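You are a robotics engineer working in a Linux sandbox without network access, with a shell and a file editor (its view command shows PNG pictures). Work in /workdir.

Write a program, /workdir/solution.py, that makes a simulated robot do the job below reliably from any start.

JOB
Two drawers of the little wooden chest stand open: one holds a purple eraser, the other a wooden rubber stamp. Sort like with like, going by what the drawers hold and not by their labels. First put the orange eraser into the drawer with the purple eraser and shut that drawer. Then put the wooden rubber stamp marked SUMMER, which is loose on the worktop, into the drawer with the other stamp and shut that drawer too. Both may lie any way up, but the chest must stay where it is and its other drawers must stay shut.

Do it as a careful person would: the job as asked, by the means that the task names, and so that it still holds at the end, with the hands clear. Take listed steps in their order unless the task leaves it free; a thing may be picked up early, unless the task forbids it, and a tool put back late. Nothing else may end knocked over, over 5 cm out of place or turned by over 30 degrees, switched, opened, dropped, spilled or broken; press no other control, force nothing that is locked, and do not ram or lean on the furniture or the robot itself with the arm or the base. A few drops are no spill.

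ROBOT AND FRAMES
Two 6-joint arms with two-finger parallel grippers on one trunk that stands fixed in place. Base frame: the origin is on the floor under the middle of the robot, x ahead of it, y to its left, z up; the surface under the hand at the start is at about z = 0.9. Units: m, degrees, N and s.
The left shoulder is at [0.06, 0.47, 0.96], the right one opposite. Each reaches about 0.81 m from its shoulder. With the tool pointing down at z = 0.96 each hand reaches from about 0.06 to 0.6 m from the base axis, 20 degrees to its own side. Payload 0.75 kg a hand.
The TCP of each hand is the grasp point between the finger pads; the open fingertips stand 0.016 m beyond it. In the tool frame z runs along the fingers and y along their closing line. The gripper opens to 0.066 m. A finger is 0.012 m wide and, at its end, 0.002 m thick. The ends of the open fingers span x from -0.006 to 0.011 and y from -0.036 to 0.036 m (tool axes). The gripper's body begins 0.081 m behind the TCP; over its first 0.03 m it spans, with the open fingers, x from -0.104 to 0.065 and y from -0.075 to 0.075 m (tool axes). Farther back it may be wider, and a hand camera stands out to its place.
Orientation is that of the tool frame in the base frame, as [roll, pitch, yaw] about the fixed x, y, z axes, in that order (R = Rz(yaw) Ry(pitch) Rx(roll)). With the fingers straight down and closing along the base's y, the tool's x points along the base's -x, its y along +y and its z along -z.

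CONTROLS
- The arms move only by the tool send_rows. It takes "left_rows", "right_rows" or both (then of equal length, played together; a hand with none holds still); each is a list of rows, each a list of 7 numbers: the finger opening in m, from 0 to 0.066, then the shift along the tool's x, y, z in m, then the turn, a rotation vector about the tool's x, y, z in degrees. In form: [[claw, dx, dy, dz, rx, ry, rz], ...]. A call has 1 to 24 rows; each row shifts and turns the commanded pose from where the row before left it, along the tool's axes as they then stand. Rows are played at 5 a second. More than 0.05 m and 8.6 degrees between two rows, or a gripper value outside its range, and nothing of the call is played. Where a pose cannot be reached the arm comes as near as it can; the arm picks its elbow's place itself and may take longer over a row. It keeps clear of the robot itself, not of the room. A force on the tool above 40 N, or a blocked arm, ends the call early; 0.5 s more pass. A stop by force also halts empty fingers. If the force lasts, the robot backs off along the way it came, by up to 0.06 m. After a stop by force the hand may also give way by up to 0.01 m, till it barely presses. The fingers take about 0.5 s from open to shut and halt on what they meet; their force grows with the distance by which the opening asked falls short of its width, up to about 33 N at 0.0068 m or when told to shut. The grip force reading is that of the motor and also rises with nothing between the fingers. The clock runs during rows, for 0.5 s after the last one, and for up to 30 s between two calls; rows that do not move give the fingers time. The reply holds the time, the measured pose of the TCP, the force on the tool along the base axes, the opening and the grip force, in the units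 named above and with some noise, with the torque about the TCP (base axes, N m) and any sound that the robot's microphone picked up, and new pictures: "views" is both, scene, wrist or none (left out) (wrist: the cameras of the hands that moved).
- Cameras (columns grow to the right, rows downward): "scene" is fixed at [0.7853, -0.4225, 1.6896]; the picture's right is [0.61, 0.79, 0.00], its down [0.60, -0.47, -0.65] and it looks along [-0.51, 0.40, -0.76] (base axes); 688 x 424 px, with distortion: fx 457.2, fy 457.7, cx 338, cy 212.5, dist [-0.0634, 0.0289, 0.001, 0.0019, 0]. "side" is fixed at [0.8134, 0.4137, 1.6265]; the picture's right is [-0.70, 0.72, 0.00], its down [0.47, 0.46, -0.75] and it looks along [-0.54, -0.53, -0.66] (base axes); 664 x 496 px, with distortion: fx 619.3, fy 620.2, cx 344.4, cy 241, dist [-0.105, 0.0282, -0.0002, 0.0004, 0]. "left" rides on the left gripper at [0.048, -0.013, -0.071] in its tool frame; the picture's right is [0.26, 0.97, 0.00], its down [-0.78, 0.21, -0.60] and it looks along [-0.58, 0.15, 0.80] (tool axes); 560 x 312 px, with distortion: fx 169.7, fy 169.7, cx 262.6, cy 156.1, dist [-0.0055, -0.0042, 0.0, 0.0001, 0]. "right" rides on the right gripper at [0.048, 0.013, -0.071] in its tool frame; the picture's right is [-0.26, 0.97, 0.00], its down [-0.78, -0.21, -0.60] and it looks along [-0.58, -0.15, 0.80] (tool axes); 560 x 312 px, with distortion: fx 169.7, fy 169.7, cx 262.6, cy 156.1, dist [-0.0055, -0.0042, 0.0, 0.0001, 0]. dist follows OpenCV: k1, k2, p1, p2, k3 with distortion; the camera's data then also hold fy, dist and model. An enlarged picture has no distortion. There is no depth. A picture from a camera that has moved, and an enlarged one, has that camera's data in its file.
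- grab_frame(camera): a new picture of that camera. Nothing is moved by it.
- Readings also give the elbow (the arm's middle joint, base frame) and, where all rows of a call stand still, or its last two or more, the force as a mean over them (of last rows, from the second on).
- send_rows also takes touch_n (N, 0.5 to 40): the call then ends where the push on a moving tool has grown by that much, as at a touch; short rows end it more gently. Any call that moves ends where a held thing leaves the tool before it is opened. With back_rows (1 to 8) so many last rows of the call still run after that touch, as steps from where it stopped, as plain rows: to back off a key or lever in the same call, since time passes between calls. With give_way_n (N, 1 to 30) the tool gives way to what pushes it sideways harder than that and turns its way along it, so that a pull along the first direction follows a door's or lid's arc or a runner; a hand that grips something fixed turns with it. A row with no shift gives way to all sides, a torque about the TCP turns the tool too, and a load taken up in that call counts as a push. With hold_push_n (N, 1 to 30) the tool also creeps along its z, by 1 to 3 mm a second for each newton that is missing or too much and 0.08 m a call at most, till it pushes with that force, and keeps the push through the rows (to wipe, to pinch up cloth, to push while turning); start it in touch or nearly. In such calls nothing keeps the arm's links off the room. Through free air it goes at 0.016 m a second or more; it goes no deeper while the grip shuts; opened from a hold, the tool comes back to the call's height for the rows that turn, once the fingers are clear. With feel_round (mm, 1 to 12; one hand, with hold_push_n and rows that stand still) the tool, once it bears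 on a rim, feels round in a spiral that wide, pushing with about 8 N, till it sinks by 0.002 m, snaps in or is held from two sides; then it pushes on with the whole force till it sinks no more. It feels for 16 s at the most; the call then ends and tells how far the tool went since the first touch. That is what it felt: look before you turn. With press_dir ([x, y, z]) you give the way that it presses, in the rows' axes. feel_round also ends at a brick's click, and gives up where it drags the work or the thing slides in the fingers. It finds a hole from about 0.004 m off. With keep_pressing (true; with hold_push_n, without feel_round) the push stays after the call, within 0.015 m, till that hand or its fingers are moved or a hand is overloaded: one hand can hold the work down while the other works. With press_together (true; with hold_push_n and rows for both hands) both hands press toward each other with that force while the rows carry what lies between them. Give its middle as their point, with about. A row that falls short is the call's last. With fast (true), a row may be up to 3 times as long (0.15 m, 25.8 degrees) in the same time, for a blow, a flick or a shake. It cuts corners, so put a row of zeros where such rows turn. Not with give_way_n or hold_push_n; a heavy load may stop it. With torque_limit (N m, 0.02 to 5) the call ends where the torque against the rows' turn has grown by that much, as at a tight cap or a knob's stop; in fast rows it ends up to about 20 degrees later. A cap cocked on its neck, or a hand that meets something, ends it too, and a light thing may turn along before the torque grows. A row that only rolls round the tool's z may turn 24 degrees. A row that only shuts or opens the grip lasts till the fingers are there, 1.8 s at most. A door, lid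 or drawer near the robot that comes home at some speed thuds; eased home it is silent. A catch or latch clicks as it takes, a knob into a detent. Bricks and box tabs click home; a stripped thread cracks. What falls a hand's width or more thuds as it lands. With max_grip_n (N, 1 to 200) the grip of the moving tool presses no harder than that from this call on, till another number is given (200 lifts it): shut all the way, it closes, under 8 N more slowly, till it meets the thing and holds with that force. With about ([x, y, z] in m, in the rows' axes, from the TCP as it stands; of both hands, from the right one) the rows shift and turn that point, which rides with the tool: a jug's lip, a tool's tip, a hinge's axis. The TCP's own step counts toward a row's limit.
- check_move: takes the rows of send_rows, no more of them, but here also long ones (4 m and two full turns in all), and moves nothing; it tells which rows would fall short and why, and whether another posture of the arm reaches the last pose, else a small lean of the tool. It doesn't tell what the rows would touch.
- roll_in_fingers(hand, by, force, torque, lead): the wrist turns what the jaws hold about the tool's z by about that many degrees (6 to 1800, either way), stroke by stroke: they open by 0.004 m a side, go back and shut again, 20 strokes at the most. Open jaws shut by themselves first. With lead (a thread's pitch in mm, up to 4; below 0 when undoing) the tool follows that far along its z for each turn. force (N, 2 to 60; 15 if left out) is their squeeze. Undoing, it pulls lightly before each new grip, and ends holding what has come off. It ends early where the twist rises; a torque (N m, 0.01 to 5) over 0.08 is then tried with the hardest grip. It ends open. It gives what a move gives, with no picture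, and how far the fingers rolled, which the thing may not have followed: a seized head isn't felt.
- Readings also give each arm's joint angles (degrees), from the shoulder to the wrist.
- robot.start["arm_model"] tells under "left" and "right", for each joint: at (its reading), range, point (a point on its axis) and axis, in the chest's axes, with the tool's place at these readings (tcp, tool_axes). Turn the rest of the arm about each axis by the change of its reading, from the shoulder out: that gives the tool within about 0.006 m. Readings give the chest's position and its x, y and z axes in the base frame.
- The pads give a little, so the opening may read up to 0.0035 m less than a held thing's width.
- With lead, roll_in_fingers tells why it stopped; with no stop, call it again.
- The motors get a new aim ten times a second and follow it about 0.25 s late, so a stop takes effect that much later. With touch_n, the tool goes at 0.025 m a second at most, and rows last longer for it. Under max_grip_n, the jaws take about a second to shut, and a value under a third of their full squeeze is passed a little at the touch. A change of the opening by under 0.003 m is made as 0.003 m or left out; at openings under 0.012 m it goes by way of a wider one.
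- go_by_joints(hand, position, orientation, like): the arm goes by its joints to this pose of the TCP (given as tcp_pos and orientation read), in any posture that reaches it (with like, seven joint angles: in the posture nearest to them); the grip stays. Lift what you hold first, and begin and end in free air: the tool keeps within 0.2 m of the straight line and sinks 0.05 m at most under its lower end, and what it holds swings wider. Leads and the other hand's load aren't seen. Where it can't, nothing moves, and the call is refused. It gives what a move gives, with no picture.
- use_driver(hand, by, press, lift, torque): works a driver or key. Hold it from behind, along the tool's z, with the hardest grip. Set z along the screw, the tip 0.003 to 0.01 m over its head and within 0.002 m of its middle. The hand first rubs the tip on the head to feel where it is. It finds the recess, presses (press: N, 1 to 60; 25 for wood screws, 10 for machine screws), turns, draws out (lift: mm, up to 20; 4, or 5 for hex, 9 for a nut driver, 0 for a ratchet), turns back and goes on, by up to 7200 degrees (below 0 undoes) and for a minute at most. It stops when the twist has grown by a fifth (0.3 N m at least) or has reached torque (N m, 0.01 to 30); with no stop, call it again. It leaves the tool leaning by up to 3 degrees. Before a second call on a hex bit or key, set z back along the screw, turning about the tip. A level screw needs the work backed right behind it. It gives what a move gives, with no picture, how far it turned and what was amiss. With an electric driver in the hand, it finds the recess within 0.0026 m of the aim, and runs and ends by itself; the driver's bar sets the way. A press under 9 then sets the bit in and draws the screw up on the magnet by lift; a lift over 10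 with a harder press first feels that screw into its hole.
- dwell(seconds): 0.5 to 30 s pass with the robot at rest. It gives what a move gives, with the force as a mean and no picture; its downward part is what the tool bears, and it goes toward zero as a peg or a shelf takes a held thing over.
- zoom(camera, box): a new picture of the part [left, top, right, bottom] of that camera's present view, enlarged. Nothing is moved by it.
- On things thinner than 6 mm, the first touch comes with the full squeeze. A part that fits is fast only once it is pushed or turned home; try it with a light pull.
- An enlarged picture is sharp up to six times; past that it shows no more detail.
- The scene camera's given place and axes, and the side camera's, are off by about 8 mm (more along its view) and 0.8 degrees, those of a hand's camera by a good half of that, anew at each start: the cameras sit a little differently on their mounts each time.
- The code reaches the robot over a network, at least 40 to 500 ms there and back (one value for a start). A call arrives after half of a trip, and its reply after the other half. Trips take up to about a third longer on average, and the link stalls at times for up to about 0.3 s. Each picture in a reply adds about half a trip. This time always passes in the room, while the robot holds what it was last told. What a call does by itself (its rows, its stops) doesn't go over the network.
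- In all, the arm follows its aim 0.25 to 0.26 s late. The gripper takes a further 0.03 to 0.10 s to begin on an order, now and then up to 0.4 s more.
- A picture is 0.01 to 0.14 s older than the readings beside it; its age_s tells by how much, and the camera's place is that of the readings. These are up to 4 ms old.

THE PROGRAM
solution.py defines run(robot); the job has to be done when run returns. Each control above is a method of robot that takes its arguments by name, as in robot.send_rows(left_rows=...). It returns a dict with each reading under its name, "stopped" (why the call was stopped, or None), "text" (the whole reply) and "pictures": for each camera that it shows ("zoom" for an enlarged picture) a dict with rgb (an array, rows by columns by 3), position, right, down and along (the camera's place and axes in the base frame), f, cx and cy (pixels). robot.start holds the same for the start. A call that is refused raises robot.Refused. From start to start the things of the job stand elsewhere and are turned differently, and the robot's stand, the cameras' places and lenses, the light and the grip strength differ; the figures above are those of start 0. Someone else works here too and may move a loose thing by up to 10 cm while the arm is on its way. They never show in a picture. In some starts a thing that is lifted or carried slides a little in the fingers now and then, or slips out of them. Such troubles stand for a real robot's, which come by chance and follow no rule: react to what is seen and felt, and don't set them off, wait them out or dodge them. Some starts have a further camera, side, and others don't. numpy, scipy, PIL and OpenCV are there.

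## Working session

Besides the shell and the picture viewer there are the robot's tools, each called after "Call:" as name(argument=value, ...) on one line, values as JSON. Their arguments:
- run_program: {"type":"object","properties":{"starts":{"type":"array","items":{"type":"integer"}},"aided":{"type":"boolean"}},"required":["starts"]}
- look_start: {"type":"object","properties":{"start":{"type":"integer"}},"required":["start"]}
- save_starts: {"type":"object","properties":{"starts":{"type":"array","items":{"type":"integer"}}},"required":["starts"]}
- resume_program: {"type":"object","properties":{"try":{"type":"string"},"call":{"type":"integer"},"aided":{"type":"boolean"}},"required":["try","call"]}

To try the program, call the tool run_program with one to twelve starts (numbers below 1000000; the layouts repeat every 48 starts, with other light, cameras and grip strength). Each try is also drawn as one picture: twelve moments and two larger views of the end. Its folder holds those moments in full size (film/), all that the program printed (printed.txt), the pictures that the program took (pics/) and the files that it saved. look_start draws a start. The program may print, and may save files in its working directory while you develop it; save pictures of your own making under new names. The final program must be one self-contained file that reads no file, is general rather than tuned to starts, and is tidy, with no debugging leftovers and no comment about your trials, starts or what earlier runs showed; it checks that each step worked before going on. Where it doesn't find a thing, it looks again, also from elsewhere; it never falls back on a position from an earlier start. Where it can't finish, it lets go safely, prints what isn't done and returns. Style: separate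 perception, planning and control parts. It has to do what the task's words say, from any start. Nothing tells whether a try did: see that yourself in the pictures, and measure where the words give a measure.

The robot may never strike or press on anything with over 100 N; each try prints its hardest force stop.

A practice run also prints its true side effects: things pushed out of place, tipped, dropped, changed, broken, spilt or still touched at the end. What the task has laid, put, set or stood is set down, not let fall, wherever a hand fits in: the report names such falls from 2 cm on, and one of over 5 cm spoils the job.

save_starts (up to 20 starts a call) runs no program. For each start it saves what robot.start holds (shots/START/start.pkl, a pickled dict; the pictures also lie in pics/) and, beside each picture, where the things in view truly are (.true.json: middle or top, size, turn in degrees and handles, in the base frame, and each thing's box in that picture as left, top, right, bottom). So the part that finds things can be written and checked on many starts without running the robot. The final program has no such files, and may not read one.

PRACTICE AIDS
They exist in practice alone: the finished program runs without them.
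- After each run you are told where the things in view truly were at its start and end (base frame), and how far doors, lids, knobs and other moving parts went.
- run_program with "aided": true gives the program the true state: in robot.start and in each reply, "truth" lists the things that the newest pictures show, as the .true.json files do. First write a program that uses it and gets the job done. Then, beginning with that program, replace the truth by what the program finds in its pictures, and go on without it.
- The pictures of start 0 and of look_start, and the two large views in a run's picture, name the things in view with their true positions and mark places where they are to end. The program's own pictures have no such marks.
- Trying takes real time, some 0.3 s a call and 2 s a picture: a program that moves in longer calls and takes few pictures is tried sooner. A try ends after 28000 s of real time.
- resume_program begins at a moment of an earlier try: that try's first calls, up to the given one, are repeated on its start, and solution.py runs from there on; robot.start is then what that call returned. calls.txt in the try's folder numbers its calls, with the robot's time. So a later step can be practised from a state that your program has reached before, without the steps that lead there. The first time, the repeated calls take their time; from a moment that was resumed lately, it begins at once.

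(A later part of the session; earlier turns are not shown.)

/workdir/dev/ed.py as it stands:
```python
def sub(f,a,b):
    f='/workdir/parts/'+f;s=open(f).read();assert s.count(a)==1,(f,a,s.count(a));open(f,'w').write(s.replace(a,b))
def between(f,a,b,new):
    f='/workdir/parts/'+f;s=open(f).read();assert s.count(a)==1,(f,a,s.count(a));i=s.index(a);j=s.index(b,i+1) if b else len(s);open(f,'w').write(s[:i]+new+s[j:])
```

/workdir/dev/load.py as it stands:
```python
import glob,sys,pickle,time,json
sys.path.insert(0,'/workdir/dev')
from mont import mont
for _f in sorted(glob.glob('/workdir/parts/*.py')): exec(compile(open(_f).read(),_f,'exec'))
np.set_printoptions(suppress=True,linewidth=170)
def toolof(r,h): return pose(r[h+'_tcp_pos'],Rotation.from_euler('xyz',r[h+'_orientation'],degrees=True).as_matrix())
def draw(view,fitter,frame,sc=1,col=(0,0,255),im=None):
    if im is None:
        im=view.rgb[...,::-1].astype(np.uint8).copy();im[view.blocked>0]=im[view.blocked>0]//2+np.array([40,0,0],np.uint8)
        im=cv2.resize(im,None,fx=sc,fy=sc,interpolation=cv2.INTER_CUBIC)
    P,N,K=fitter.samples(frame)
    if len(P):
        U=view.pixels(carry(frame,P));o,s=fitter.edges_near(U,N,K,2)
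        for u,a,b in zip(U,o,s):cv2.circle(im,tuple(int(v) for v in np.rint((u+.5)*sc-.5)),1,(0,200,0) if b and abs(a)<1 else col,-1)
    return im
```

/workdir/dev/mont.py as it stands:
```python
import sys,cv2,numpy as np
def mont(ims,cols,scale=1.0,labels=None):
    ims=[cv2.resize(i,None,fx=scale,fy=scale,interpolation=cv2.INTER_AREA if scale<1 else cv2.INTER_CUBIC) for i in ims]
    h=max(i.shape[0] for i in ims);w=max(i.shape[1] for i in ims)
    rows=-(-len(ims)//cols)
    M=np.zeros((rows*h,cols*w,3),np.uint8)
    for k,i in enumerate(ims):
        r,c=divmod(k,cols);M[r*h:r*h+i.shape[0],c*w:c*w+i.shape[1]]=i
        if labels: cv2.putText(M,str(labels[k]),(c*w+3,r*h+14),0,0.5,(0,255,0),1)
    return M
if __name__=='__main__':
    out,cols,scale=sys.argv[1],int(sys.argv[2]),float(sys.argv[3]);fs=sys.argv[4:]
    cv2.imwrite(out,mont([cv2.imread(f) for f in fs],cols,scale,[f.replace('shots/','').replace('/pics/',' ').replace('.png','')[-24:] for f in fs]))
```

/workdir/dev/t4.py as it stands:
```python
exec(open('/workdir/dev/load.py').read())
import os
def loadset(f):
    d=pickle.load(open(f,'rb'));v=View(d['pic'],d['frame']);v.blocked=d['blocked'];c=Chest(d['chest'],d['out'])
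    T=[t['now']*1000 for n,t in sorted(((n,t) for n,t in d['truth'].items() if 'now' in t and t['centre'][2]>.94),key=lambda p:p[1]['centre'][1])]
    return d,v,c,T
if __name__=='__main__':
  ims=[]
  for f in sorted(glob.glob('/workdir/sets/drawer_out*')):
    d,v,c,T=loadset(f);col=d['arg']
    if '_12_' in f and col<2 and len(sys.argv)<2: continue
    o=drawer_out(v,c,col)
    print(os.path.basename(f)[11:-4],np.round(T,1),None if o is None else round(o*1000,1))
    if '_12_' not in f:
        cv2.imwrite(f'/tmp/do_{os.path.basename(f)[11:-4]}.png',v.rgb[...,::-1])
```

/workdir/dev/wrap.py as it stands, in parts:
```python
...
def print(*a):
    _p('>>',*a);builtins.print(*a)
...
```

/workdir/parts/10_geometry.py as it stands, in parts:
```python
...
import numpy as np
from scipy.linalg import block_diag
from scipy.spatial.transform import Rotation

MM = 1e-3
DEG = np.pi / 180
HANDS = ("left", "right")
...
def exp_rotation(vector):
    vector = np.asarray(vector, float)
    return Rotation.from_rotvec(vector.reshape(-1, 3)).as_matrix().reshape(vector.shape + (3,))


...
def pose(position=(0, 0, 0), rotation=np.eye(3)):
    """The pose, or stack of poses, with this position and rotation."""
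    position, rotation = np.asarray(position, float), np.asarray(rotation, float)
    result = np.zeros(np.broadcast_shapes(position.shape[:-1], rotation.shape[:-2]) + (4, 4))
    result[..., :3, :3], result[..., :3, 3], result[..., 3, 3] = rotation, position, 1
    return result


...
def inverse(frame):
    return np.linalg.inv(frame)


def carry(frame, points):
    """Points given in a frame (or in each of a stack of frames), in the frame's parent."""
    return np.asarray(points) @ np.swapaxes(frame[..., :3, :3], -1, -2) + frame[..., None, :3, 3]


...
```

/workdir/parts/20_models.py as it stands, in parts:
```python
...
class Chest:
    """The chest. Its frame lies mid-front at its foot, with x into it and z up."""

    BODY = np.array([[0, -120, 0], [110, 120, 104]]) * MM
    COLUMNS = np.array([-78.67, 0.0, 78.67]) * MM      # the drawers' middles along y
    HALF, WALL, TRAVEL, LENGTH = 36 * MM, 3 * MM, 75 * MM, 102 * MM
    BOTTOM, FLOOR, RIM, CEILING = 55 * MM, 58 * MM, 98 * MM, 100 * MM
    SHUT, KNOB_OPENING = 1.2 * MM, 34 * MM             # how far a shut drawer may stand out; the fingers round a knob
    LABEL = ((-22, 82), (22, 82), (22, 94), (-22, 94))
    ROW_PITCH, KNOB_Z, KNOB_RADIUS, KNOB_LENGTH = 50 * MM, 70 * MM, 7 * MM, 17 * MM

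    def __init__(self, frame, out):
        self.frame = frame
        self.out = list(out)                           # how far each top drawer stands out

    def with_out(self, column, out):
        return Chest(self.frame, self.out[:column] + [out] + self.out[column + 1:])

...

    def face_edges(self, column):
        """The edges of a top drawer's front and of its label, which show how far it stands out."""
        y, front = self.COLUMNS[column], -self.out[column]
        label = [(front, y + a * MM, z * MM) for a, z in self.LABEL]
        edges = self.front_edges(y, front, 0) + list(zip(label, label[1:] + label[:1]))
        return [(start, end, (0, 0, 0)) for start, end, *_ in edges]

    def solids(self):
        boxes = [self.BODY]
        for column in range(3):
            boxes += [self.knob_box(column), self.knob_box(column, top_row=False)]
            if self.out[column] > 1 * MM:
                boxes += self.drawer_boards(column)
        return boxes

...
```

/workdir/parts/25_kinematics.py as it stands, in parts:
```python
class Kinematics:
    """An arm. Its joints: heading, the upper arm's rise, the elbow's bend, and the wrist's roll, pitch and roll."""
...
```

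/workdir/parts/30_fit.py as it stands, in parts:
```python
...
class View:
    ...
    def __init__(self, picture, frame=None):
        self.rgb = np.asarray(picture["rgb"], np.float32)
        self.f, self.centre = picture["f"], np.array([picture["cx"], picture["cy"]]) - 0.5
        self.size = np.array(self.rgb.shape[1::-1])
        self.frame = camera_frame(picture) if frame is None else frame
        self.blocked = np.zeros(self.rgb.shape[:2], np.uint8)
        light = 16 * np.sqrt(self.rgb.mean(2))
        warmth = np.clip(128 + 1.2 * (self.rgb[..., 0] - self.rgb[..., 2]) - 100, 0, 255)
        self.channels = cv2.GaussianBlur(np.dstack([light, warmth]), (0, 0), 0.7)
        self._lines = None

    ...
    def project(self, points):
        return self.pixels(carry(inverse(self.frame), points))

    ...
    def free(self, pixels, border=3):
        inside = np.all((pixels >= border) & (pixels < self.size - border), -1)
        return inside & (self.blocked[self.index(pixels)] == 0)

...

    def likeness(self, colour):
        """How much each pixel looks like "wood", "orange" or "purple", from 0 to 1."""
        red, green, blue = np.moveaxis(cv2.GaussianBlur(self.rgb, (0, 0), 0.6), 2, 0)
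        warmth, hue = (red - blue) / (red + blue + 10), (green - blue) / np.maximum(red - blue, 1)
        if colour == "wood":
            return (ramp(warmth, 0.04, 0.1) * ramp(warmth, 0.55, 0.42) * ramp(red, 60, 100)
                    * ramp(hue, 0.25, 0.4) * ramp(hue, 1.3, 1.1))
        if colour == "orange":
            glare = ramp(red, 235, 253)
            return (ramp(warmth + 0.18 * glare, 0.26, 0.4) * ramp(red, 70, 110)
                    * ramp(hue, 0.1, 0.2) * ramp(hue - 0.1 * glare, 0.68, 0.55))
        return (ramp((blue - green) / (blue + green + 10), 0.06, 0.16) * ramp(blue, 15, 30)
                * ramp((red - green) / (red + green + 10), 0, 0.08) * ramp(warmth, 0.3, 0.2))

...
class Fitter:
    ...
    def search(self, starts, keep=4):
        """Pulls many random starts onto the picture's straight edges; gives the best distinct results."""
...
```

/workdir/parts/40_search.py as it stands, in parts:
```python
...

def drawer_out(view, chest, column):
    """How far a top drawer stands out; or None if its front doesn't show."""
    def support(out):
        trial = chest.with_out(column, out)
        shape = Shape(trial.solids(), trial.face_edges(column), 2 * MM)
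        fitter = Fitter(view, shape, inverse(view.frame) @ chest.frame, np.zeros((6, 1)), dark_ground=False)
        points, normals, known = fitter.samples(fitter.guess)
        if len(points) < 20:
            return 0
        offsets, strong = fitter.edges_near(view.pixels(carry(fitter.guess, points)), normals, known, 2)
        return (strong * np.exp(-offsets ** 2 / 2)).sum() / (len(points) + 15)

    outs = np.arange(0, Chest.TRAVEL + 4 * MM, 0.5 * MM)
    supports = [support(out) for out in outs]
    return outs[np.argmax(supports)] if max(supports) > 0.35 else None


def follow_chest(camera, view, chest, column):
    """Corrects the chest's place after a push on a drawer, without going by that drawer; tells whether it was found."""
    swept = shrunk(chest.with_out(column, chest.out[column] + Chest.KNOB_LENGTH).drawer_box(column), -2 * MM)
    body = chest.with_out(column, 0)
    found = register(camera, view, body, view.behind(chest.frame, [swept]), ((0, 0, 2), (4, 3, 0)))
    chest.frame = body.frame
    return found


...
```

View /tmp/m.png

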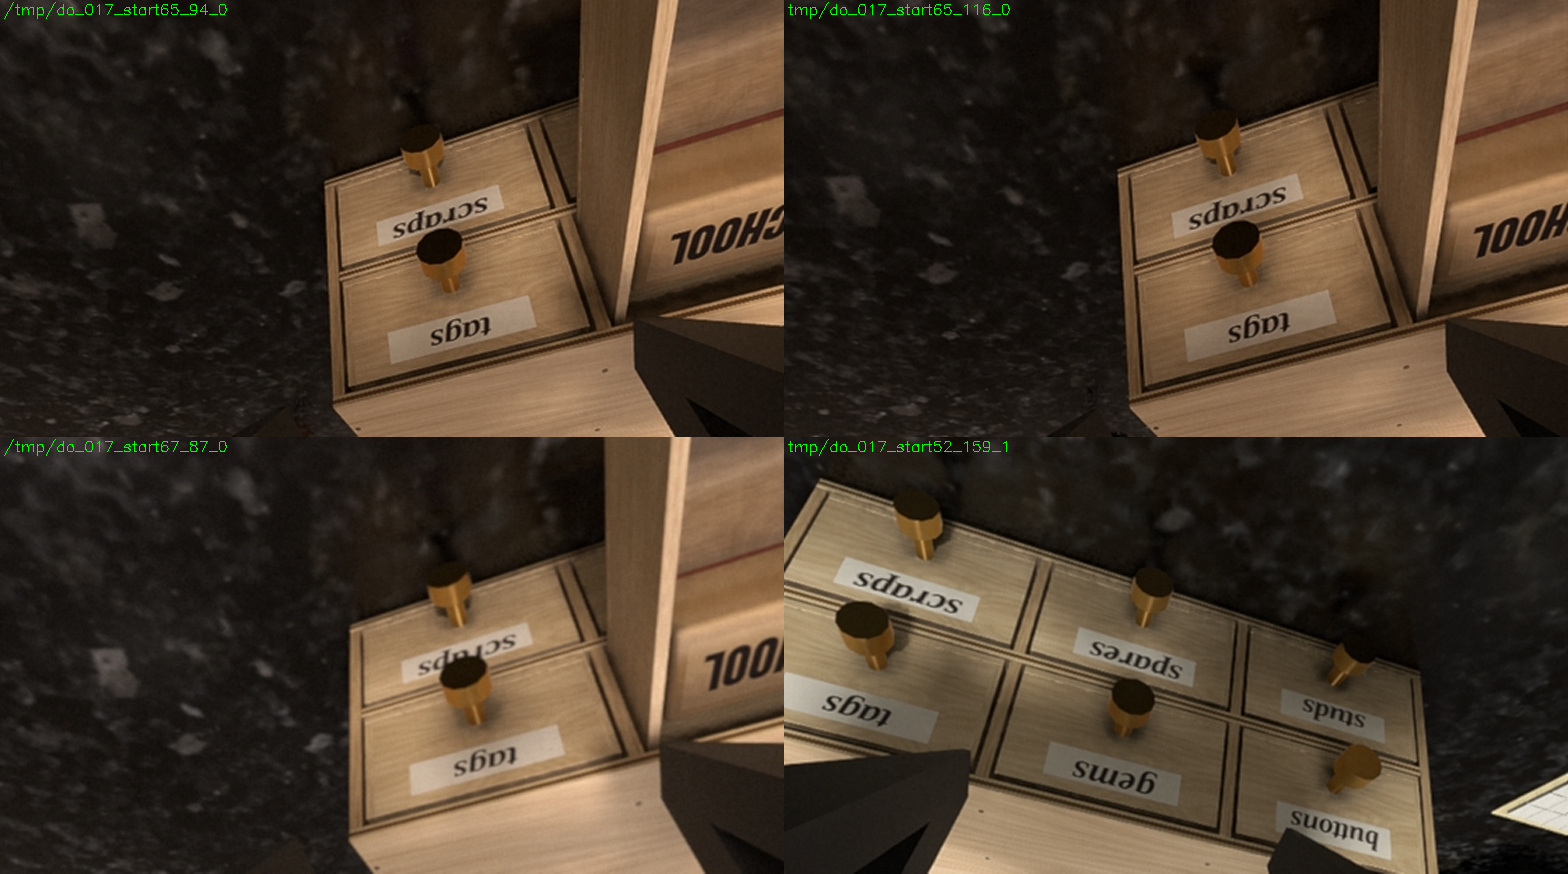

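```bash
cd /workdir && cat > dev/t5.py <<'EOF'
exec(open('/workdir/dev/t4.py').read().split("if __name__")[0])
def label_curve(view,chest,col,drop,outs):
    rgb=cv2.GaussianBlur(view.rgb,(0,0),1.0);W=((rgb[...,0]-rgb[...,2])/(rgb[...,0]+rgb[...,2]+10)).astype(np.float32)
    ys=np.linspace(-20,20,21);zs=np.linspace(84,92,5);P=[];N=[]
    for y in ys:
        P+=[(0,y,82),(0,y,94)];N+=[(0,0,1),(0,0,-1)]
    for z in zs:
        P+=[(0,-22,z),(0,22,z)];N+=[(0,1,0),(0,-1,0)]
    P=np.array(P)*MM+[0,Chest.COLUMNS[col],-drop];N=np.array(N)*MM
    res=[]
    for o in outs:
        v=[];ok=True
        for s in(.8,-.8):
            U=view.project(carry(chest.frame,P+[-o,0,0]+s*N)).astype(np.float32);ok=ok&view.free(U)
            v.append(cv2.remap(W,U[None,:,0],U[None,:,1],cv2.INTER_LINEAR)[0])
        res.append((np.clip(v[1]-v[0],-.1,.1)*ok).sum()/(len(P)))
    return np.array(res)
outs=np.arange(-6,80,.25)*MM
for f in sorted(glob.glob('/workdir/sets/drawer_out*')):
    d,v,c,T=loadset(f);col=d['arg']
    if '_12_' in f and not ('start5' in f): continue
    a=label_curve(v,c,col,0,outs);b=label_curve(v,c,col,.05,outs[:60])
    k=a.argmax();far=np.abs(outs-outs[k])>.004
    print(os.path.basename(f)[11:-4],T[col],f'top {outs[k]*1000:.2f} {a[k]:.3f} 2nd {a[far].max():.3f} | low {outs[b.argmax()]*1000:.2f} {b.max():.3f}')
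EOF
python dev/t5.py
```

```text
015_start17_36_0 0.0 top 0.25 0.089 2nd 0.039 | low 0.00 0.075
015_start17_63_1 0.1 top 0.25 0.089 2nd 0.040 | low 0.50 0.079
015_start28_37_0 1.5 top 1.75 0.092 2nd 0.034 | low 0.25 0.078
015_start28_62_1 0.9 top 1.00 0.094 2nd 0.045 | low 0.50 0.086
015_start3_40_0 1.4 top 1.50 0.094 2nd 0.028 | low 0.00 0.086
015_start3_71_1 0.2 top 0.25 0.089 2nd 0.055 | low 0.25 0.075
015_start63_34_0 1.9 top 2.00 0.095 2nd 0.043 | low 0.25 0.070
015_start63_60_1 4.4 top 5.50 0.095 2nd 0.040 | low 1.25 0.067
016_start48_129_1 0.0 top 0.50 0.097 2nd 0.042 | low 0.75 0.090
016_start48_72_0 0.2 top 0.50 0.090 2nd 0.044 | low 0.75 0.082
016_start50_12_0 75.0 top 75.25 0.067 2nd 0.041 | low 5.50 0.009
016_start50_12_1 75.0 top 75.00 0.071 2nd 0.055 | low -1.25 0.031
016_start50_12_2 0.0 top 0.50 0.056 2nd 0.016 | low 1.00 0.030
016_start50_69_0 0.9 top 0.75 0.099 2nd 0.037 | low 0.25 0.087
016_start58_12_0 75.0 top 75.00 0.053 2nd 0.044 | low -0.25 0.007
016_start58_12_1 75.0 top 75.00 0.055 2nd 0.032 | low 0.25 0.033
016_start58_12_2 0.0 top 0.50 0.045 2nd 0.014 | low 0.25 0.022
016_start58_72_0 3.1 top 3.00 0.095 2nd 0.042 | low 0.25 0.068
016_start58_76_0 3.1 top 3.25 0.095 2nd 0.044 | low 0.25 0.071
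016_start58_89_0 0.0 top -0.50 0.094 2nd 0.038 | low -0.25 0.078
016_start58_93_0 0.0 top -0.25 0.095 2nd 0.039 | low 0.00 0.080
017_start51_12_0 75.0 top 75.00 0.084 2nd 0.042 | low 0.25 0.008
017_start51_12_1 75.0 top 75.00 0.077 2nd 0.042 | low 1.50 0.033
017_start51_12_2 0.0 top 0.25 0.057 2nd 0.016 | low 0.25 0.025
017_start52_12_0 75.0 top 75.00 0.076 2nd 0.045 | low 3.50 0.006
017_start52_12_1 75.0 top 75.00 0.069 2nd 0.048 | low 0.25 0.037
017_start52_12_2 0.0 top 0.25 0.052 2nd 0.014 | low 1.00 0.025
017_start52_159_1 0.0 top 0.50 0.094 2nd 0.041 | low 0.25 0.084
017_start52_90_0 0.0 top 0.25 0.098 2nd 0.056 | low 0.50 0.097
017_start53_12_0 75.0 top 75.00 0.063 2nd 0.039 | low 8.75 -0.000
017_start53_12_1 75.0 top 75.00 0.069 2nd 0.045 | low 1.00 0.042
017_start53_12_2 0.0 top 0.25 0.054 2nd 0.013 | low 0.50 0.042
017_start53_73_0 0.2 top -0.50 0.089 2nd 0.039 | low -0.25 0.074
017_start56_12_0 75.0 top 75.00 0.088 2nd 0.050 | low 3.00 0.010
017_start56_12_1 75.0 top 75.00 0.082 2nd 0.055 | low 0.50 0.045
017_start56_12_2 0.0 top 0.50 0.066 2nd 0.013 | low 1.00 0.033
017_start56_145_1 0.0 top 0.50 0.097 2nd 0.035 | low 0.50 0.084
017_start56_75_0 0.0 top 0.25 0.097 2nd 0.054 | low 0.50 0.094
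017_start65_116_0 0.1 top -0.75 0.096 2nd 0.039 | low -0.25 0.088
017_start65_134_0 0.2 top 0.50 0.095 2nd 0.042 | low 0.25 0.092
017_start65_231_1 1.2 top 1.75 0.098 2nd 0.058 | low 0.50 0.091
017_start65_94_0 0.0 top -0.75 0.096 2nd 0.044 | low -0.25 0.086
017_start65_98_0 0.0 top -0.75 0.092 2nd 0.041 | low -0.25 0.081
017_start67_108_0 1.5 top 0.75 0.090 2nd 0.038 | low -0.25 0.065
017_start67_87_0 0.1 top -0.50 0.090 2nd 0.041 | low -0.25 0.067
017_start67_91_0 0.1 top -0.75 0.091 2nd 0.043 | low -0.25 0.076
```

```bash
cd /workdir && python - <<'EOF'
exec(open('dev/ed.py').read())
between('20_models.py','    def face_edges(self, column):','    def solids(self):','')
sub('20_models.py','    LABEL = ((-22, 82), (22, 82), (22, 94), (-22, 94))\n','    LABEL_HALF, LABEL_Z = 22 * MM, np.array([82, 94]) * MM\n')
between('40_search.py','def drawer_out(view, chest, column):','def follow_chest','''def label_out(view, chest, column, drop, farthest):
    """How far before the chest a drawer's label shows, which is paler than the wood round it; and how clearly."""
    outs = np.arange(-4 * MM, farthest, 0.25 * MM)
    ys = Chest.COLUMNS[column] + np.linspace(-0.9, 0.9, 21) * Chest.LABEL_HALF
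    zs = Chest.LABEL_Z[:, None] - drop + np.array([[-0.8, 0.8], [0.8, -0.8]]) * MM
    points = np.stack(np.broadcast_arrays(-outs[:, None, None, None], ys, zs[..., None]), -1)
    pixels = view.project(carry(chest.frame, points.reshape(-1, 3))).reshape(len(outs), 2, 2, len(ys), 2)
    outside, inside = np.moveaxis(view.between_pixels(view.warmth(), pixels), 2, 0)
    shown = view.free(pixels).all(2)
    contrasts = (np.clip(10 * (outside - inside), -1, 1) * shown).sum(2) / (shown.sum(2) + 4)
    clearness = np.sqrt(np.maximum(contrasts, 0).prod(1))
    return outs[np.argmax(clearness)], clearness.max()


def drawer_out(view, chest, column):
    """How far a top drawer stands out, if possible as against the shut one below it; or None if it doesn't show."""
    out, clearness = label_out(view, chest, column, 0, Chest.TRAVEL + 6 * MM)
    zero, zero_clearness = label_out(view, chest, column, Chest.ROW_PITCH, 4 * MM)
    return max(out - zero * (zero_clearness > 0.5), 0) if clearness > 0.35 else None


''')
sub('30_fit.py','''    def likeness(self, colour):
        """How much each pixel looks like "wood", "orange" or "purple", from 0 to 1."""
        red, green, blue = np.moveaxis(cv2.GaussianBlur(self.rgb, (0, 0), 0.6), 2, 0)
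        warmth, hue = (red - blue) / (red + blue + 10), (green - blue) / np.maximum(red - blue, 1)
''','''    def between_pixels(self, picture, pixels):
        """A one-channel picture's values at these places."""
        return map_coordinates(picture, [pixels[..., 1], pixels[..., 0]], order=1, mode="nearest")

    def warmth(self):
        red, _, blue = np.moveaxis(self.smooth, 2, 0)
        return (red - blue) / (red + blue + 10)

    def likeness(self, colour):
        """How much each pixel looks like "wood", "orange" or "purple", from 0 to 1."""
        red, green, blue = np.moveaxis(self.smooth, 2, 0)
        warmth, hue = self.warmth(), (green - blue) / np.maximum(red - blue, 1)
''')
sub('30_fit.py','''        self.f, self.centre =''','''        self.smooth = cv2.GaussianBlur(self.rgb, (0, 0), 0.6)
        self.f, self.centre =''')
sub('10_geometry.py','from scipy.linalg import block_diag\n','from scipy.linalg import block_diag\nfrom scipy.ndimage import map_coordinates\n')
EOF
cat > dev/t5.py <<'EOF'
exec(open('/workdir/dev/t4.py').read().split("if __name__")[0])
E=[]
for f in sorted(glob.glob('/workdir/sets/drawer_out*')):
    d,v,c,T=loadset(f);col=d['arg']
    o=drawer_out(v,c,col);a=label_out(v,c,col,0,.081)
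    E.append((os.path.basename(f)[11:-4],T[col],None if o is None else round(o*1000,2),round(a[1],2)))
print([e for e in E if e[2] is None or abs(e[1]-e[2])>.55 or e[3]<.42]);print(len(E),min(e[3] for e in E))
EOF
python dev/t5.py
```

```text
[('017_start67_12_2', 0.0, np.float64(0.25), np.float64(0.41))]
73 0.41
```

```bash
cd /workdir; cat dev/lagdata.py dev/lagfit.py | head -70; grep -n "STOP\|>>" runs/017_start51/log.txt runs/017_start53/log.txt runs/017_start67/log.txt | cut -c1-230
```

```text
# extracts per send_rows call: aims per row, measured joints before/after -> /tmp/lag.pkl
exec(open('/workdir/dev/load.py').read())
out=[]
for d in sorted(sum((glob.glob(f'/workdir/runs/{p}_*') for p in sys.argv[1:]),[])):
    st,log=pickle.load(open(d+'/rec.pkl','rb'))
    for h in HANDS:
        K=Kinematics(st,h);cmd=None;q=K.inverse(toolof(st,h));calls=[]
        for i,(n,k,r) in enumerate(log):
            if isinstance(r,str):continue
            if n=='go_by_joints' and k['hand']==h:
                cmd=pose(k['position'],Rotation.from_euler('xyz',k['orientation'],degrees=True).as_matrix());q=K.inverse(toolof(r,h))
            if n=='send_rows' and h+'_rows' in k and cmd is not None:
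                P=[cmd]
                for row in k[h+'_rows']:P.append(P[-1]@pose(row[1:4],exp_rotation(np.array(row[4:])*DEG)))
                cmd=P[-1];q1=K.inverse(toolof(r,h))
                if r['stopped']:cmd=toolof(r,h)
                else:calls.append(dict(n=i+1,aims=K.inverse(np.array(P)),q0=q,q1=q1,F=r[h+'_force'],w=r[h+'_grip_width']))
                q=q1
        out.append((d.split('/')[-1],h,calls))
pickle.dump(out,open('/tmp/lag.pkl','wb'))
exec(open('/workdir/dev/load.py').read())
from scipy.optimize import least_squares
D=pickle.load(open('/tmp/lag.pkl','rb'));R=180/np.pi
st=pickle.load(open('shots/0/start.pkl','rb'));K=Kinematics(st,'left')
C=[]
for i,(n,h,calls) in enumerate(D):
    for k in calls[:120]:
        a=k['aims'];q=k['q1']
        if 0.012<k['w']<.0135 or np.abs(q-a[-1]).max()*R>4 or np.abs(k['q0']-a[0]).max()*R>4:continue
        A=a[np.minimum(np.arange(25),len(a)-1)];T=K.forward(q);tip=carry(T,Gripper.TIP[None])[0]
        if tip[2]>1.1 or tip[2]<.911:continue
        tw=K.twists(q)[:,:6];J=tw[3:]+np.cross(tw[:3].T,tip).T;rad=np.array([np.cos(q[0]),np.sin(q[0]),0])
        J=np.array([rad,np.cross(UP,rad),UP])@J
        C.append((i,A,k['q0'],q,J))
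I,A,Q0,Q1,J=[np.array(x) for x in zip(*C)];print(len(I))
T=K.forward(A.reshape(-1,6)).reshape(len(A),25,4,4)
c1,c2=np.cos(A[...,1]),np.cos(A[...,1]-A[...,2]);c3=T[...,0,2]*np.cos(A[...,0])+T[...,1,2]*np.sin(A[...,0])
def res(p,sel=slice(None),u=np.zeros(4)):
    g=(c1+p[0]*c2+p[1]*c3)[sel];lo=np.zeros(A[sel].shape);hi=lo.copy()
    lo[...,0],hi[...,0]=-p[2],p[2];lo[...,1]=p[3]+p[4]*g+u[0];hi[...,1]=p[5]+p[6]*g+u[1];lo[...,2]=p[7]+u[2];hi[...,2]=p[8]+u[3]
    lo[...,3:],hi[...,3:]=-p[9],p[9];lo[...,4]+=p[10];hi[...,4]+=p[10]
    q=Q0[sel].copy()
    for t in range(1,25):q=np.clip(q,A[sel][:,t]+lo[:,t]/R,A[sel][:,t]+hi[:,t]/R)
    return np.einsum('nij,nj->ni',J[sel],Q1[sel]-q)*1000,(Q1[sel]-q)*R
f=lambda *a:(lambda r:np.r_[r[0].ravel(),r[1].ravel()*1.0])(res(*a))
p=least_squares(f,[.38,.25,.2,-.8,-1.5,.1,-.2,0,.7,.2,0],loss='soft_l1',f_scale=2,diff_step=1e-3).x;print(p.round(2))
r=res(p)[0];print('sd',r.std(0).round(2),'p1/p99',np.percentile(r,[1,99],axis=0).round(1).T.tolist())
allr=[]
for i in np.unique(I):
    s=I==i
    if s.sum()<20:continue
    u=least_squares(lambda u:np.r_[f(p,s,u),u*2],np.zeros(4)+.01,loss='soft_l1',f_scale=2,diff_step=1e-1).x;rr=res(p,s,u)[0];allr.append(rr)
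    print(D[i][0][-7:],D[i][1][0],s.sum(),u.round(2),res(p,s)[0].std(0).round(1),'->',rr.std(0).round(1),rr[:,2].min().round(1))
r=np.concatenate(allr);print('sd',r.std(0).round(2),np.percentile(r,[1,99],axis=0).round(1).T.tolist())
runs/017_start51/log.txt:41:>> Trying again: the orange eraser slid in the fingers.
runs/017_start51/log.txt:53:>> Trying again: the orange eraser sat badly in the hand.
runs/017_start51/log.txt:77:>> Trying again: the orange eraser slid in the fingers.
runs/017_start51/log.txt:103:>> Done: put the orange eraser with the purple eraser
runs/017_start51/log.txt:136:>> Done: shut the purple eraser's drawer
runs/017_start51/log.txt:152:>> Trying again: the fingers missed the SUMMER stamp.
runs/017_start51/log.txt:178:   STOP call 154 stopped in row 7 (left hand): the held thing left the tool; the commanded pose is now the measured one [-1.9, 0.5, -2.2] [1.3, 0.2, 4.8]
runs/017_start51/log.txt:179:>> Trying again: the left arm was stopped (stopped in row 7 (left hand): the held thing left the tool; the commanded pose is now the measured one).
runs/017_start51/log.txt:197:   STOP call 168 stopped in row 11 (left hand): the held thing left the tool; the commanded pose is now the measured one [-2.3, 0.8, -1.6] [1.1, 0.0, 1.8]
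runs/017_start51/log.txt:198:>> Trying again: the left arm was stopped (stopped in row 11 (left hand): the held thing left the tool; the commanded pose is now the measured one).
runs/017_start51/log.txt:245:>> Done: put the SUMMER stamp with the other stamp
runs/017_start51/log.txt:276:>> Done: shut the other stamp's drawer
runs/017_start51/log.txt:277:>> cpu 101 calls 235
runs/017_start53/log.txt:52:>> Done: put the orange eraser with the purple eraser
runs/017_start53/log.txt:84:>> Done: shut the purple eraser's drawer
runs/017_start53/log.txt:108:>> Trying again: the fingers missed the SUMMER stamp.
runs/017_start53/log.txt:133:>> Trying again: the fingers missed the SUMMER stamp.
runs/017_start53/log.txt:160:>> Trying again: the fingers missed the SUMMER stamp.
runs/017_start53/log.txt:187:>> Trying again: the fingers missed the SUMMER stamp.
runs/017_start53/log.txt:212:>> Trying again: the fingers missed the SUMMER stamp.
runs/017_start53/log.txt:239:>> Trying again: the fingers missed the SUMMER stamp.
runs/017_start53/log.txt:258:>> Trying again: the fingers missed the SUMMER stamp.
runs/017_start53/log.txt:274:   STOP call 223 stopped in row 13 (left hand): the force on the tool passed its limit at 53 N (the readings are from after the stop); the commanded pose is now the measured one [-9.8, 1.3, -2.7] [-1.1
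runs/017_start53/log.txt:275:>> Trying again: the left arm was stopped (stopped in row 13 (left hand): the force on the tool passed its limit at 53 N (the readings are from after the stop); the commanded pose is now the measured o
runs/017_start53/log.txt:286:   STOP call 228 stopped in row 6 (left hand): the force on the tool passed its limit at 52 N (the readings are from after the stop); the commanded pose is now the measured one [-4.4, 0.3, -1.4] [-0.2,
runs/017_start53/log.txt:287:>> Trying again: the left arm was stopped (stopped in row 6 (left hand): the force on the tool passed its limit at 52 N (the readings are from after the stop); the commanded pose is now the measured on
runs/017_start53/log.txt:298:>> Trying again: the SUMMER stamp isn't where it was.
runs/017_start53/log.txt:321:   STOP call 251 stopped in row 18 (left hand): the force on the tool passed its limit at 40 N (the readings are from after the stop); the commanded pose is now the measured one [4.5, -7.9, 1.9] [0.1, 
runs/017_start53/log.txt:322:>> Trying again: the left arm was stopped (stopped in row 18 (left hand): the force on the tool passed its limit at 40 N (the readings are from after the stop); the commanded pose is now the measured o
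runs/017_start53/log.txt:331:   STOP call 253 stopped in row 3 (left hand): the force on the tool passed its limit at 46 N (the readings are from after the stop); the commanded pose is now the measured one [-1.1, 1.3, -0.6] [0.7, 
runs/017_start53/log.txt:332:>> Trying again: the left arm was stopped (stopped in row 3 (left hand): the force on the tool passed its limit at 46 N (the readings are from after the stop); the commanded pose is now the measured on
runs/017_start53/log.txt:333:>> Giving up, as the left arm was stopped (stopped in row 3 (left hand): the force on the tool passed its limit at 46 N (the readings are from after the stop); the commanded pose is now the measured on
runs/017_start53/log.txt:334:>> cpu 181 calls 255
runs/017_start67/log.txt:35:>> Trying again: the orange eraser slid in the fingers.
runs/017_start67/log.txt:43:>> Trying again: the orange eraser slid in the fingers.
runs/017_start67/log.txt:68:>> Done: put the orange eraser with the purple eraser
runs/017_start67/log.txt:99:>> Trying again: the drawer isn't shut.
runs/017_start67/log.txt:119:>> Trying again: the chest slid with the drawer.
runs/017_start67/log.txt:127:>> Done: shut the purple eraser's drawer
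runs/017_start67/log.txt:150:   STOP call 125 stopped in row 3 (right hand): the force on the tool passed its limit at 40 N (the readings are from after the stop); the commanded pose is now the measured one [-0.6, -0.1, -0.1] [-13
runs/017_start67/log.txt:151:>> Trying again: the right arm was stopped (stopped in row 3 (right hand): the force on the tool passed its limit at 40 N (the readings are from after the stop); the commanded pose is now the measured 
runs/017_start67/log.txt:163:>> Trying again: the SUMMER stamp isn't where it was.
runs/017_start67/log.txt:187:   STOP call 147 stopped in row 13 (left hand): the force on the tool passed its limit at 40 N (the readings are from after the stop); the commanded pose is now the measured one [-15.7, 6.9, -2.2] [-2.
runs/017_start67/log.txt:188:>> Trying again: the left arm was stopped (stopped in row 13 (left hand): the force on the tool passed its limit at 40 N (the readings are from after the stop); the commanded pose is now the measured o
runs/017_start67/log.txt:198:   STOP call 151 stopped in row 19 (left hand): the force on the tool passed its limit at 40 N (the readings are from after the stop); the commanded pose is now the measured one [8.7, -2.4, 6.1] [-0.7,
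runs/017_start67/log.txt:199:>> Trying again: the left arm was stopped (stopped in row 19 (left hand): the force on the tool passed its limit at 40 N (the readings are from after the stop); the commanded pose is now the measured o
runs/017_start67/log.txt:208:   STOP call 153 stopped in row 2 (left hand): the force on the tool passed its limit at 40 N (the readings are from after the stop); the commanded pose is now the measured one [-10.8, 5.3, 0.5] [0.0, 
runs/017_start67/log.txt:209:>> Trying again: the left arm was stopped (stopped in row 2 (left hand): the force on the tool passed its limit at 40 N (the readings are from after the stop); the commanded pose is now the measured on
runs/017_start67/log.txt:219:   STOP call 157 stopped in row 4 (left hand): the force on the tool passed its limit at 40 N (the readings are from after the stop); the commanded pose is now the measured one [18.9, -9.3, 4.8] [0.0, 
runs/017_start67/log.txt:220:>> Trying again: the left arm was stopped (stopped in row 4 (left hand): the force on the tool passed its limit at 40 N (the readings are from after the stop); the commanded pose is now the measured on
runs/017_start67/log.txt:238:   STOP call 169 stopped in row 5 (left hand): the force on the tool passed its limit at 40 N (the readings are from after the stop); the commanded pose is now the measured one [-15.4, 5.5, -2.5] [-1.3
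runs/017_start67/log.txt:239:>> Trying again: the left arm was stopped (stopped in row 5 (left hand): the force on the tool passed its limit at 40 N (the readings are from after the stop); the commanded pose is now the measured on
runs/017_start67/log.txt:256:   STOP call 181 stopped in row 3 (left hand): the force on the tool passed its limit at 40 N (the readings are from after the stop); the commanded pose is now the measured one [15.0, -6.9, 7.5] [-0.1,
runs/017_start67/log.txt:257:>> Trying again: the left arm was stopped (stopped in row 3 (left hand): the force on the tool passed its limit at 40 N (the readings are from after the stop); the commanded pose is now the measured on
runs/017_start67/log.txt:276:>> Trying again: the SUMMER stamp lies otherwise than it seemed to.
runs/017_start67/log.txt:294:   STOP call 206 stopped in row 9 (left hand): the force on the tool passed its limit at 40 N (the readings are from after the stop); the commanded pose is now the measured one [25.6, -12.6, 7.3] [-0.2
runs/017_start67/log.txt:295:>> Trying again: the left arm was stopped (stopped in row 9 (left hand): the force on the tool passed its limit at 40 N (the readings are from after the stop); the commanded pose is now the measured on
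runs/017_start67/log.txt:307:   STOP call 213 stopped in row 9 (left hand): the force on the tool passed its limit at 46 N (the readings are from after the stop); the commanded pose is now the measured one [-8.8, 2.3, -0.5] [0.1, 
runs/017_start67/log.txt:308:>> Trying again: the left arm was stopped (stopped in row 9 (left hand): the force on the tool passed its limit at 46 N (the readings are from after the stop); the commanded pose is now the measured on
runs/017_start67/log.txt:318:   STOP call 216 stopped in row 16 (left hand): the force on the tool passed its limit at 40 N (the readings are from after the stop); the commanded pose is now the measured one [-19.7, 5.3, -2.3] [-0.
runs/017_start67/log.txt:319:>> Trying again: the left arm was stopped (stopped in row 16 (left hand): the force on the tool passed its limit at 40 N (the readings are from after the stop); the commanded pose is now the measured o
runs/017_start67/log.txt:320:>> Giving up, as the left arm was stopped (stopped in row 16 (left hand): the force on the tool passed its limit at 40 N (the readings are from after the stop); the commanded pose is now the measured o
runs/017_start67/log.txt:321:>> cpu 133 calls 218
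```

```bash
cd /workdir && cat > dev/stops.py <<'EOF'
exec(open('/workdir/dev/load.py').read())
import re
np.set_printoptions(precision=0)
for d in sys.argv[1:]:
    st,log=pickle.load(open('/workdir/runs/'+d+'/rec.pkl','rb'))
    for h in HANDS:
        K=Kinematics(st,h);cmd=None
        for i,(n,k,r) in enumerate(log):
            if isinstance(r,str):continue
            if n=='go_by_joints' and k['hand']==h:
                cmd=pose(k['position'],Rotation.from_euler('xyz',k['orientation'],degrees=True).as_matrix())
            if n=='send_rows' and h+'_rows' in k and cmd is not None:
                P=[cmd]
                for row in k[h+'_rows']:P.append(P[-1]@pose(row[1:4],exp_rotation(np.array(row[4:])*DEG)))
                cmd=P[-1]
                if r['stopped']:
                    cmd=toolof(r,h);j=int(re.search(r'row (\d+)',r['stopped']).group(1));Q=K.inverse(np.array(P))/DEG
                    print(d[4:],i+1,h[0],'row',j,'/',len(P)-1,'q',Q[j],'dq',np.round(Q[j]-Q[j-1],1).tolist(),'p',P[j][:3,3]*1000,'end q',Q[-1],re.findall(r'\d+ N',r['stopped']))
EOF
python dev/stops.py 017_start53 017_start67 017_start51 017_start62 017_start56
```

```text
start53 223 l row 13 / 15 q [-13.  45.  70. -24.  72. -89.] dq [-0.2, -1.1, 0.2, 0.3, -0.6, 0.2] p [500. 287. 862.] end q [-13.  43.  70. -24.  71. -89.] ['53 N']
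start53 228 l row 6 / 6 q [-10.  44.  71. -31.  66. -82.] dq [-0.0, -0.0, 0.0, -0.0, -0.0, 0.0] p [523. 290. 862.] end q [-10.  44.  71. -31.  66. -82.] ['52 N']
start53 251 l row 18 / 18 q [-57.  39.  65.  54.  56. -57.] dq [-0.0, -0.0, 0.0, 0.0, 0.0, -0.0] p [482.  71. 883.] end q [-57.  39.  65.  54.  56. -57.] ['40 N']
start53 253 l row 3 / 3 q [-57.  39.  65.  54.  56. -57.] dq [-0.0, -0.0, 0.0, 0.0, 0.0, -0.0] p [482.  71. 883.] end q [-57.  39.  65.  54.  56. -57.] ['46 N']
start67 147 l row 13 / 16 q [ -26.   31.   44.  -12.   82. -120.] dq [-0.1, -0.9, 0.4, 0.2, -0.4, -0.5] p [527. 197. 862.] end q [ -26.   29.   44.  -11.   82. -121.] ['40 N']
start67 151 l row 19 / 19 q [-23.  34.  43. -16.  86.  62.] dq [0.0, -0.0, -0.0, 0.0, 0.0, -0.0] p [532. 212. 890.] end q [-23.  34.  43. -16.  86.  62.] ['40 N']
start67 153 l row 2 / 2 q [-23.  34.  43. -16.  86.  62.] dq [0.0, 0.0, 0.0, 0.0, 0.0, 0.0] p [530. 210. 889.] end q [-23.  34.  43. -16.  86.  62.] ['40 N']
start67 157 l row 4 / 7 q [-24.  30.  41. -18.  81.  67.] dq [-0.3, -1.3, -0.6, -0.3, -1.1, 1.2] p [544. 188. 870.] end q [-25.  28.  39. -19.  79.  69.] ['40 N']
start67 169 l row 5 / 5 q [ -26.   28.   37.  -19.   75. -116.] dq [0.0, 0.0, 0.0, 0.0, 0.0, 0.0] p [563. 157. 872.] end q [ -26.   28.   37.  -19.   75. -116.] ['40 N']
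start67 181 l row 3 / 3 q [-27.  28.  38. -22.  79.  75.] dq [0.0, -0.0, -0.0, 0.0, 0.0, 0.0] p [537. 142. 874.] end q [-27.  28.  38. -22.  79.  75.] ['40 N']
start67 206 l row 9 / 9 q [ -27.   24.   31.  -31.   75. -105.] dq [0.0, -0.0, -0.0, 0.0, 0.0, -0.0] p [555. 101. 877.] end q [ -27.   24.   31.  -31.   75. -105.] ['40 N']
start67 213 l row 9 / 14 q [-25.  26.  42. -41.  69.  84.] dq [-0.8, -0.8, 0.2, 0.1, -1.2, -0.0] p [546. 106. 860.] end q [-28.  22.  41. -41.  64.  83.] ['46 N']
start67 216 l row 16 / 24 q [-21.  29.  42. -44.  73. -32.] dq [-0.2, -0.2, 0.4, -0.1, -0.5, -7.7] p [558. 133. 891.] end q [-23.  27.  45. -44.  69. -93.] ['40 N']
start67 125 r row 3 / 3 q [ 42.  34.  38.   3.  74. 141.] dq [0.0, 0.0, 0.0, -0.0, 0.0, 0.0] p [494. -65. 912.] end q [ 42.  34.  38.   3.  74. 141.] ['40 N']
start51 154 l row 7 / 11 q [-27.  83. 106.  12.  33. -22.] dq [-0.1, 0.8, 0.0, -0.2, 0.8, 0.2] p [448. 296. 985.] end q [-28.  86. 106.  11.  35. -22.] []
start51 168 l row 11 / 11 q [-30.  88. 108.  15.  37. -31.] dq [-0.0, -0.0, -0.0, 0.0, -0.0, -0.0] p [ 425.  294. 1005.] end q [-30.  88. 108.  15.  37. -31.] []
```

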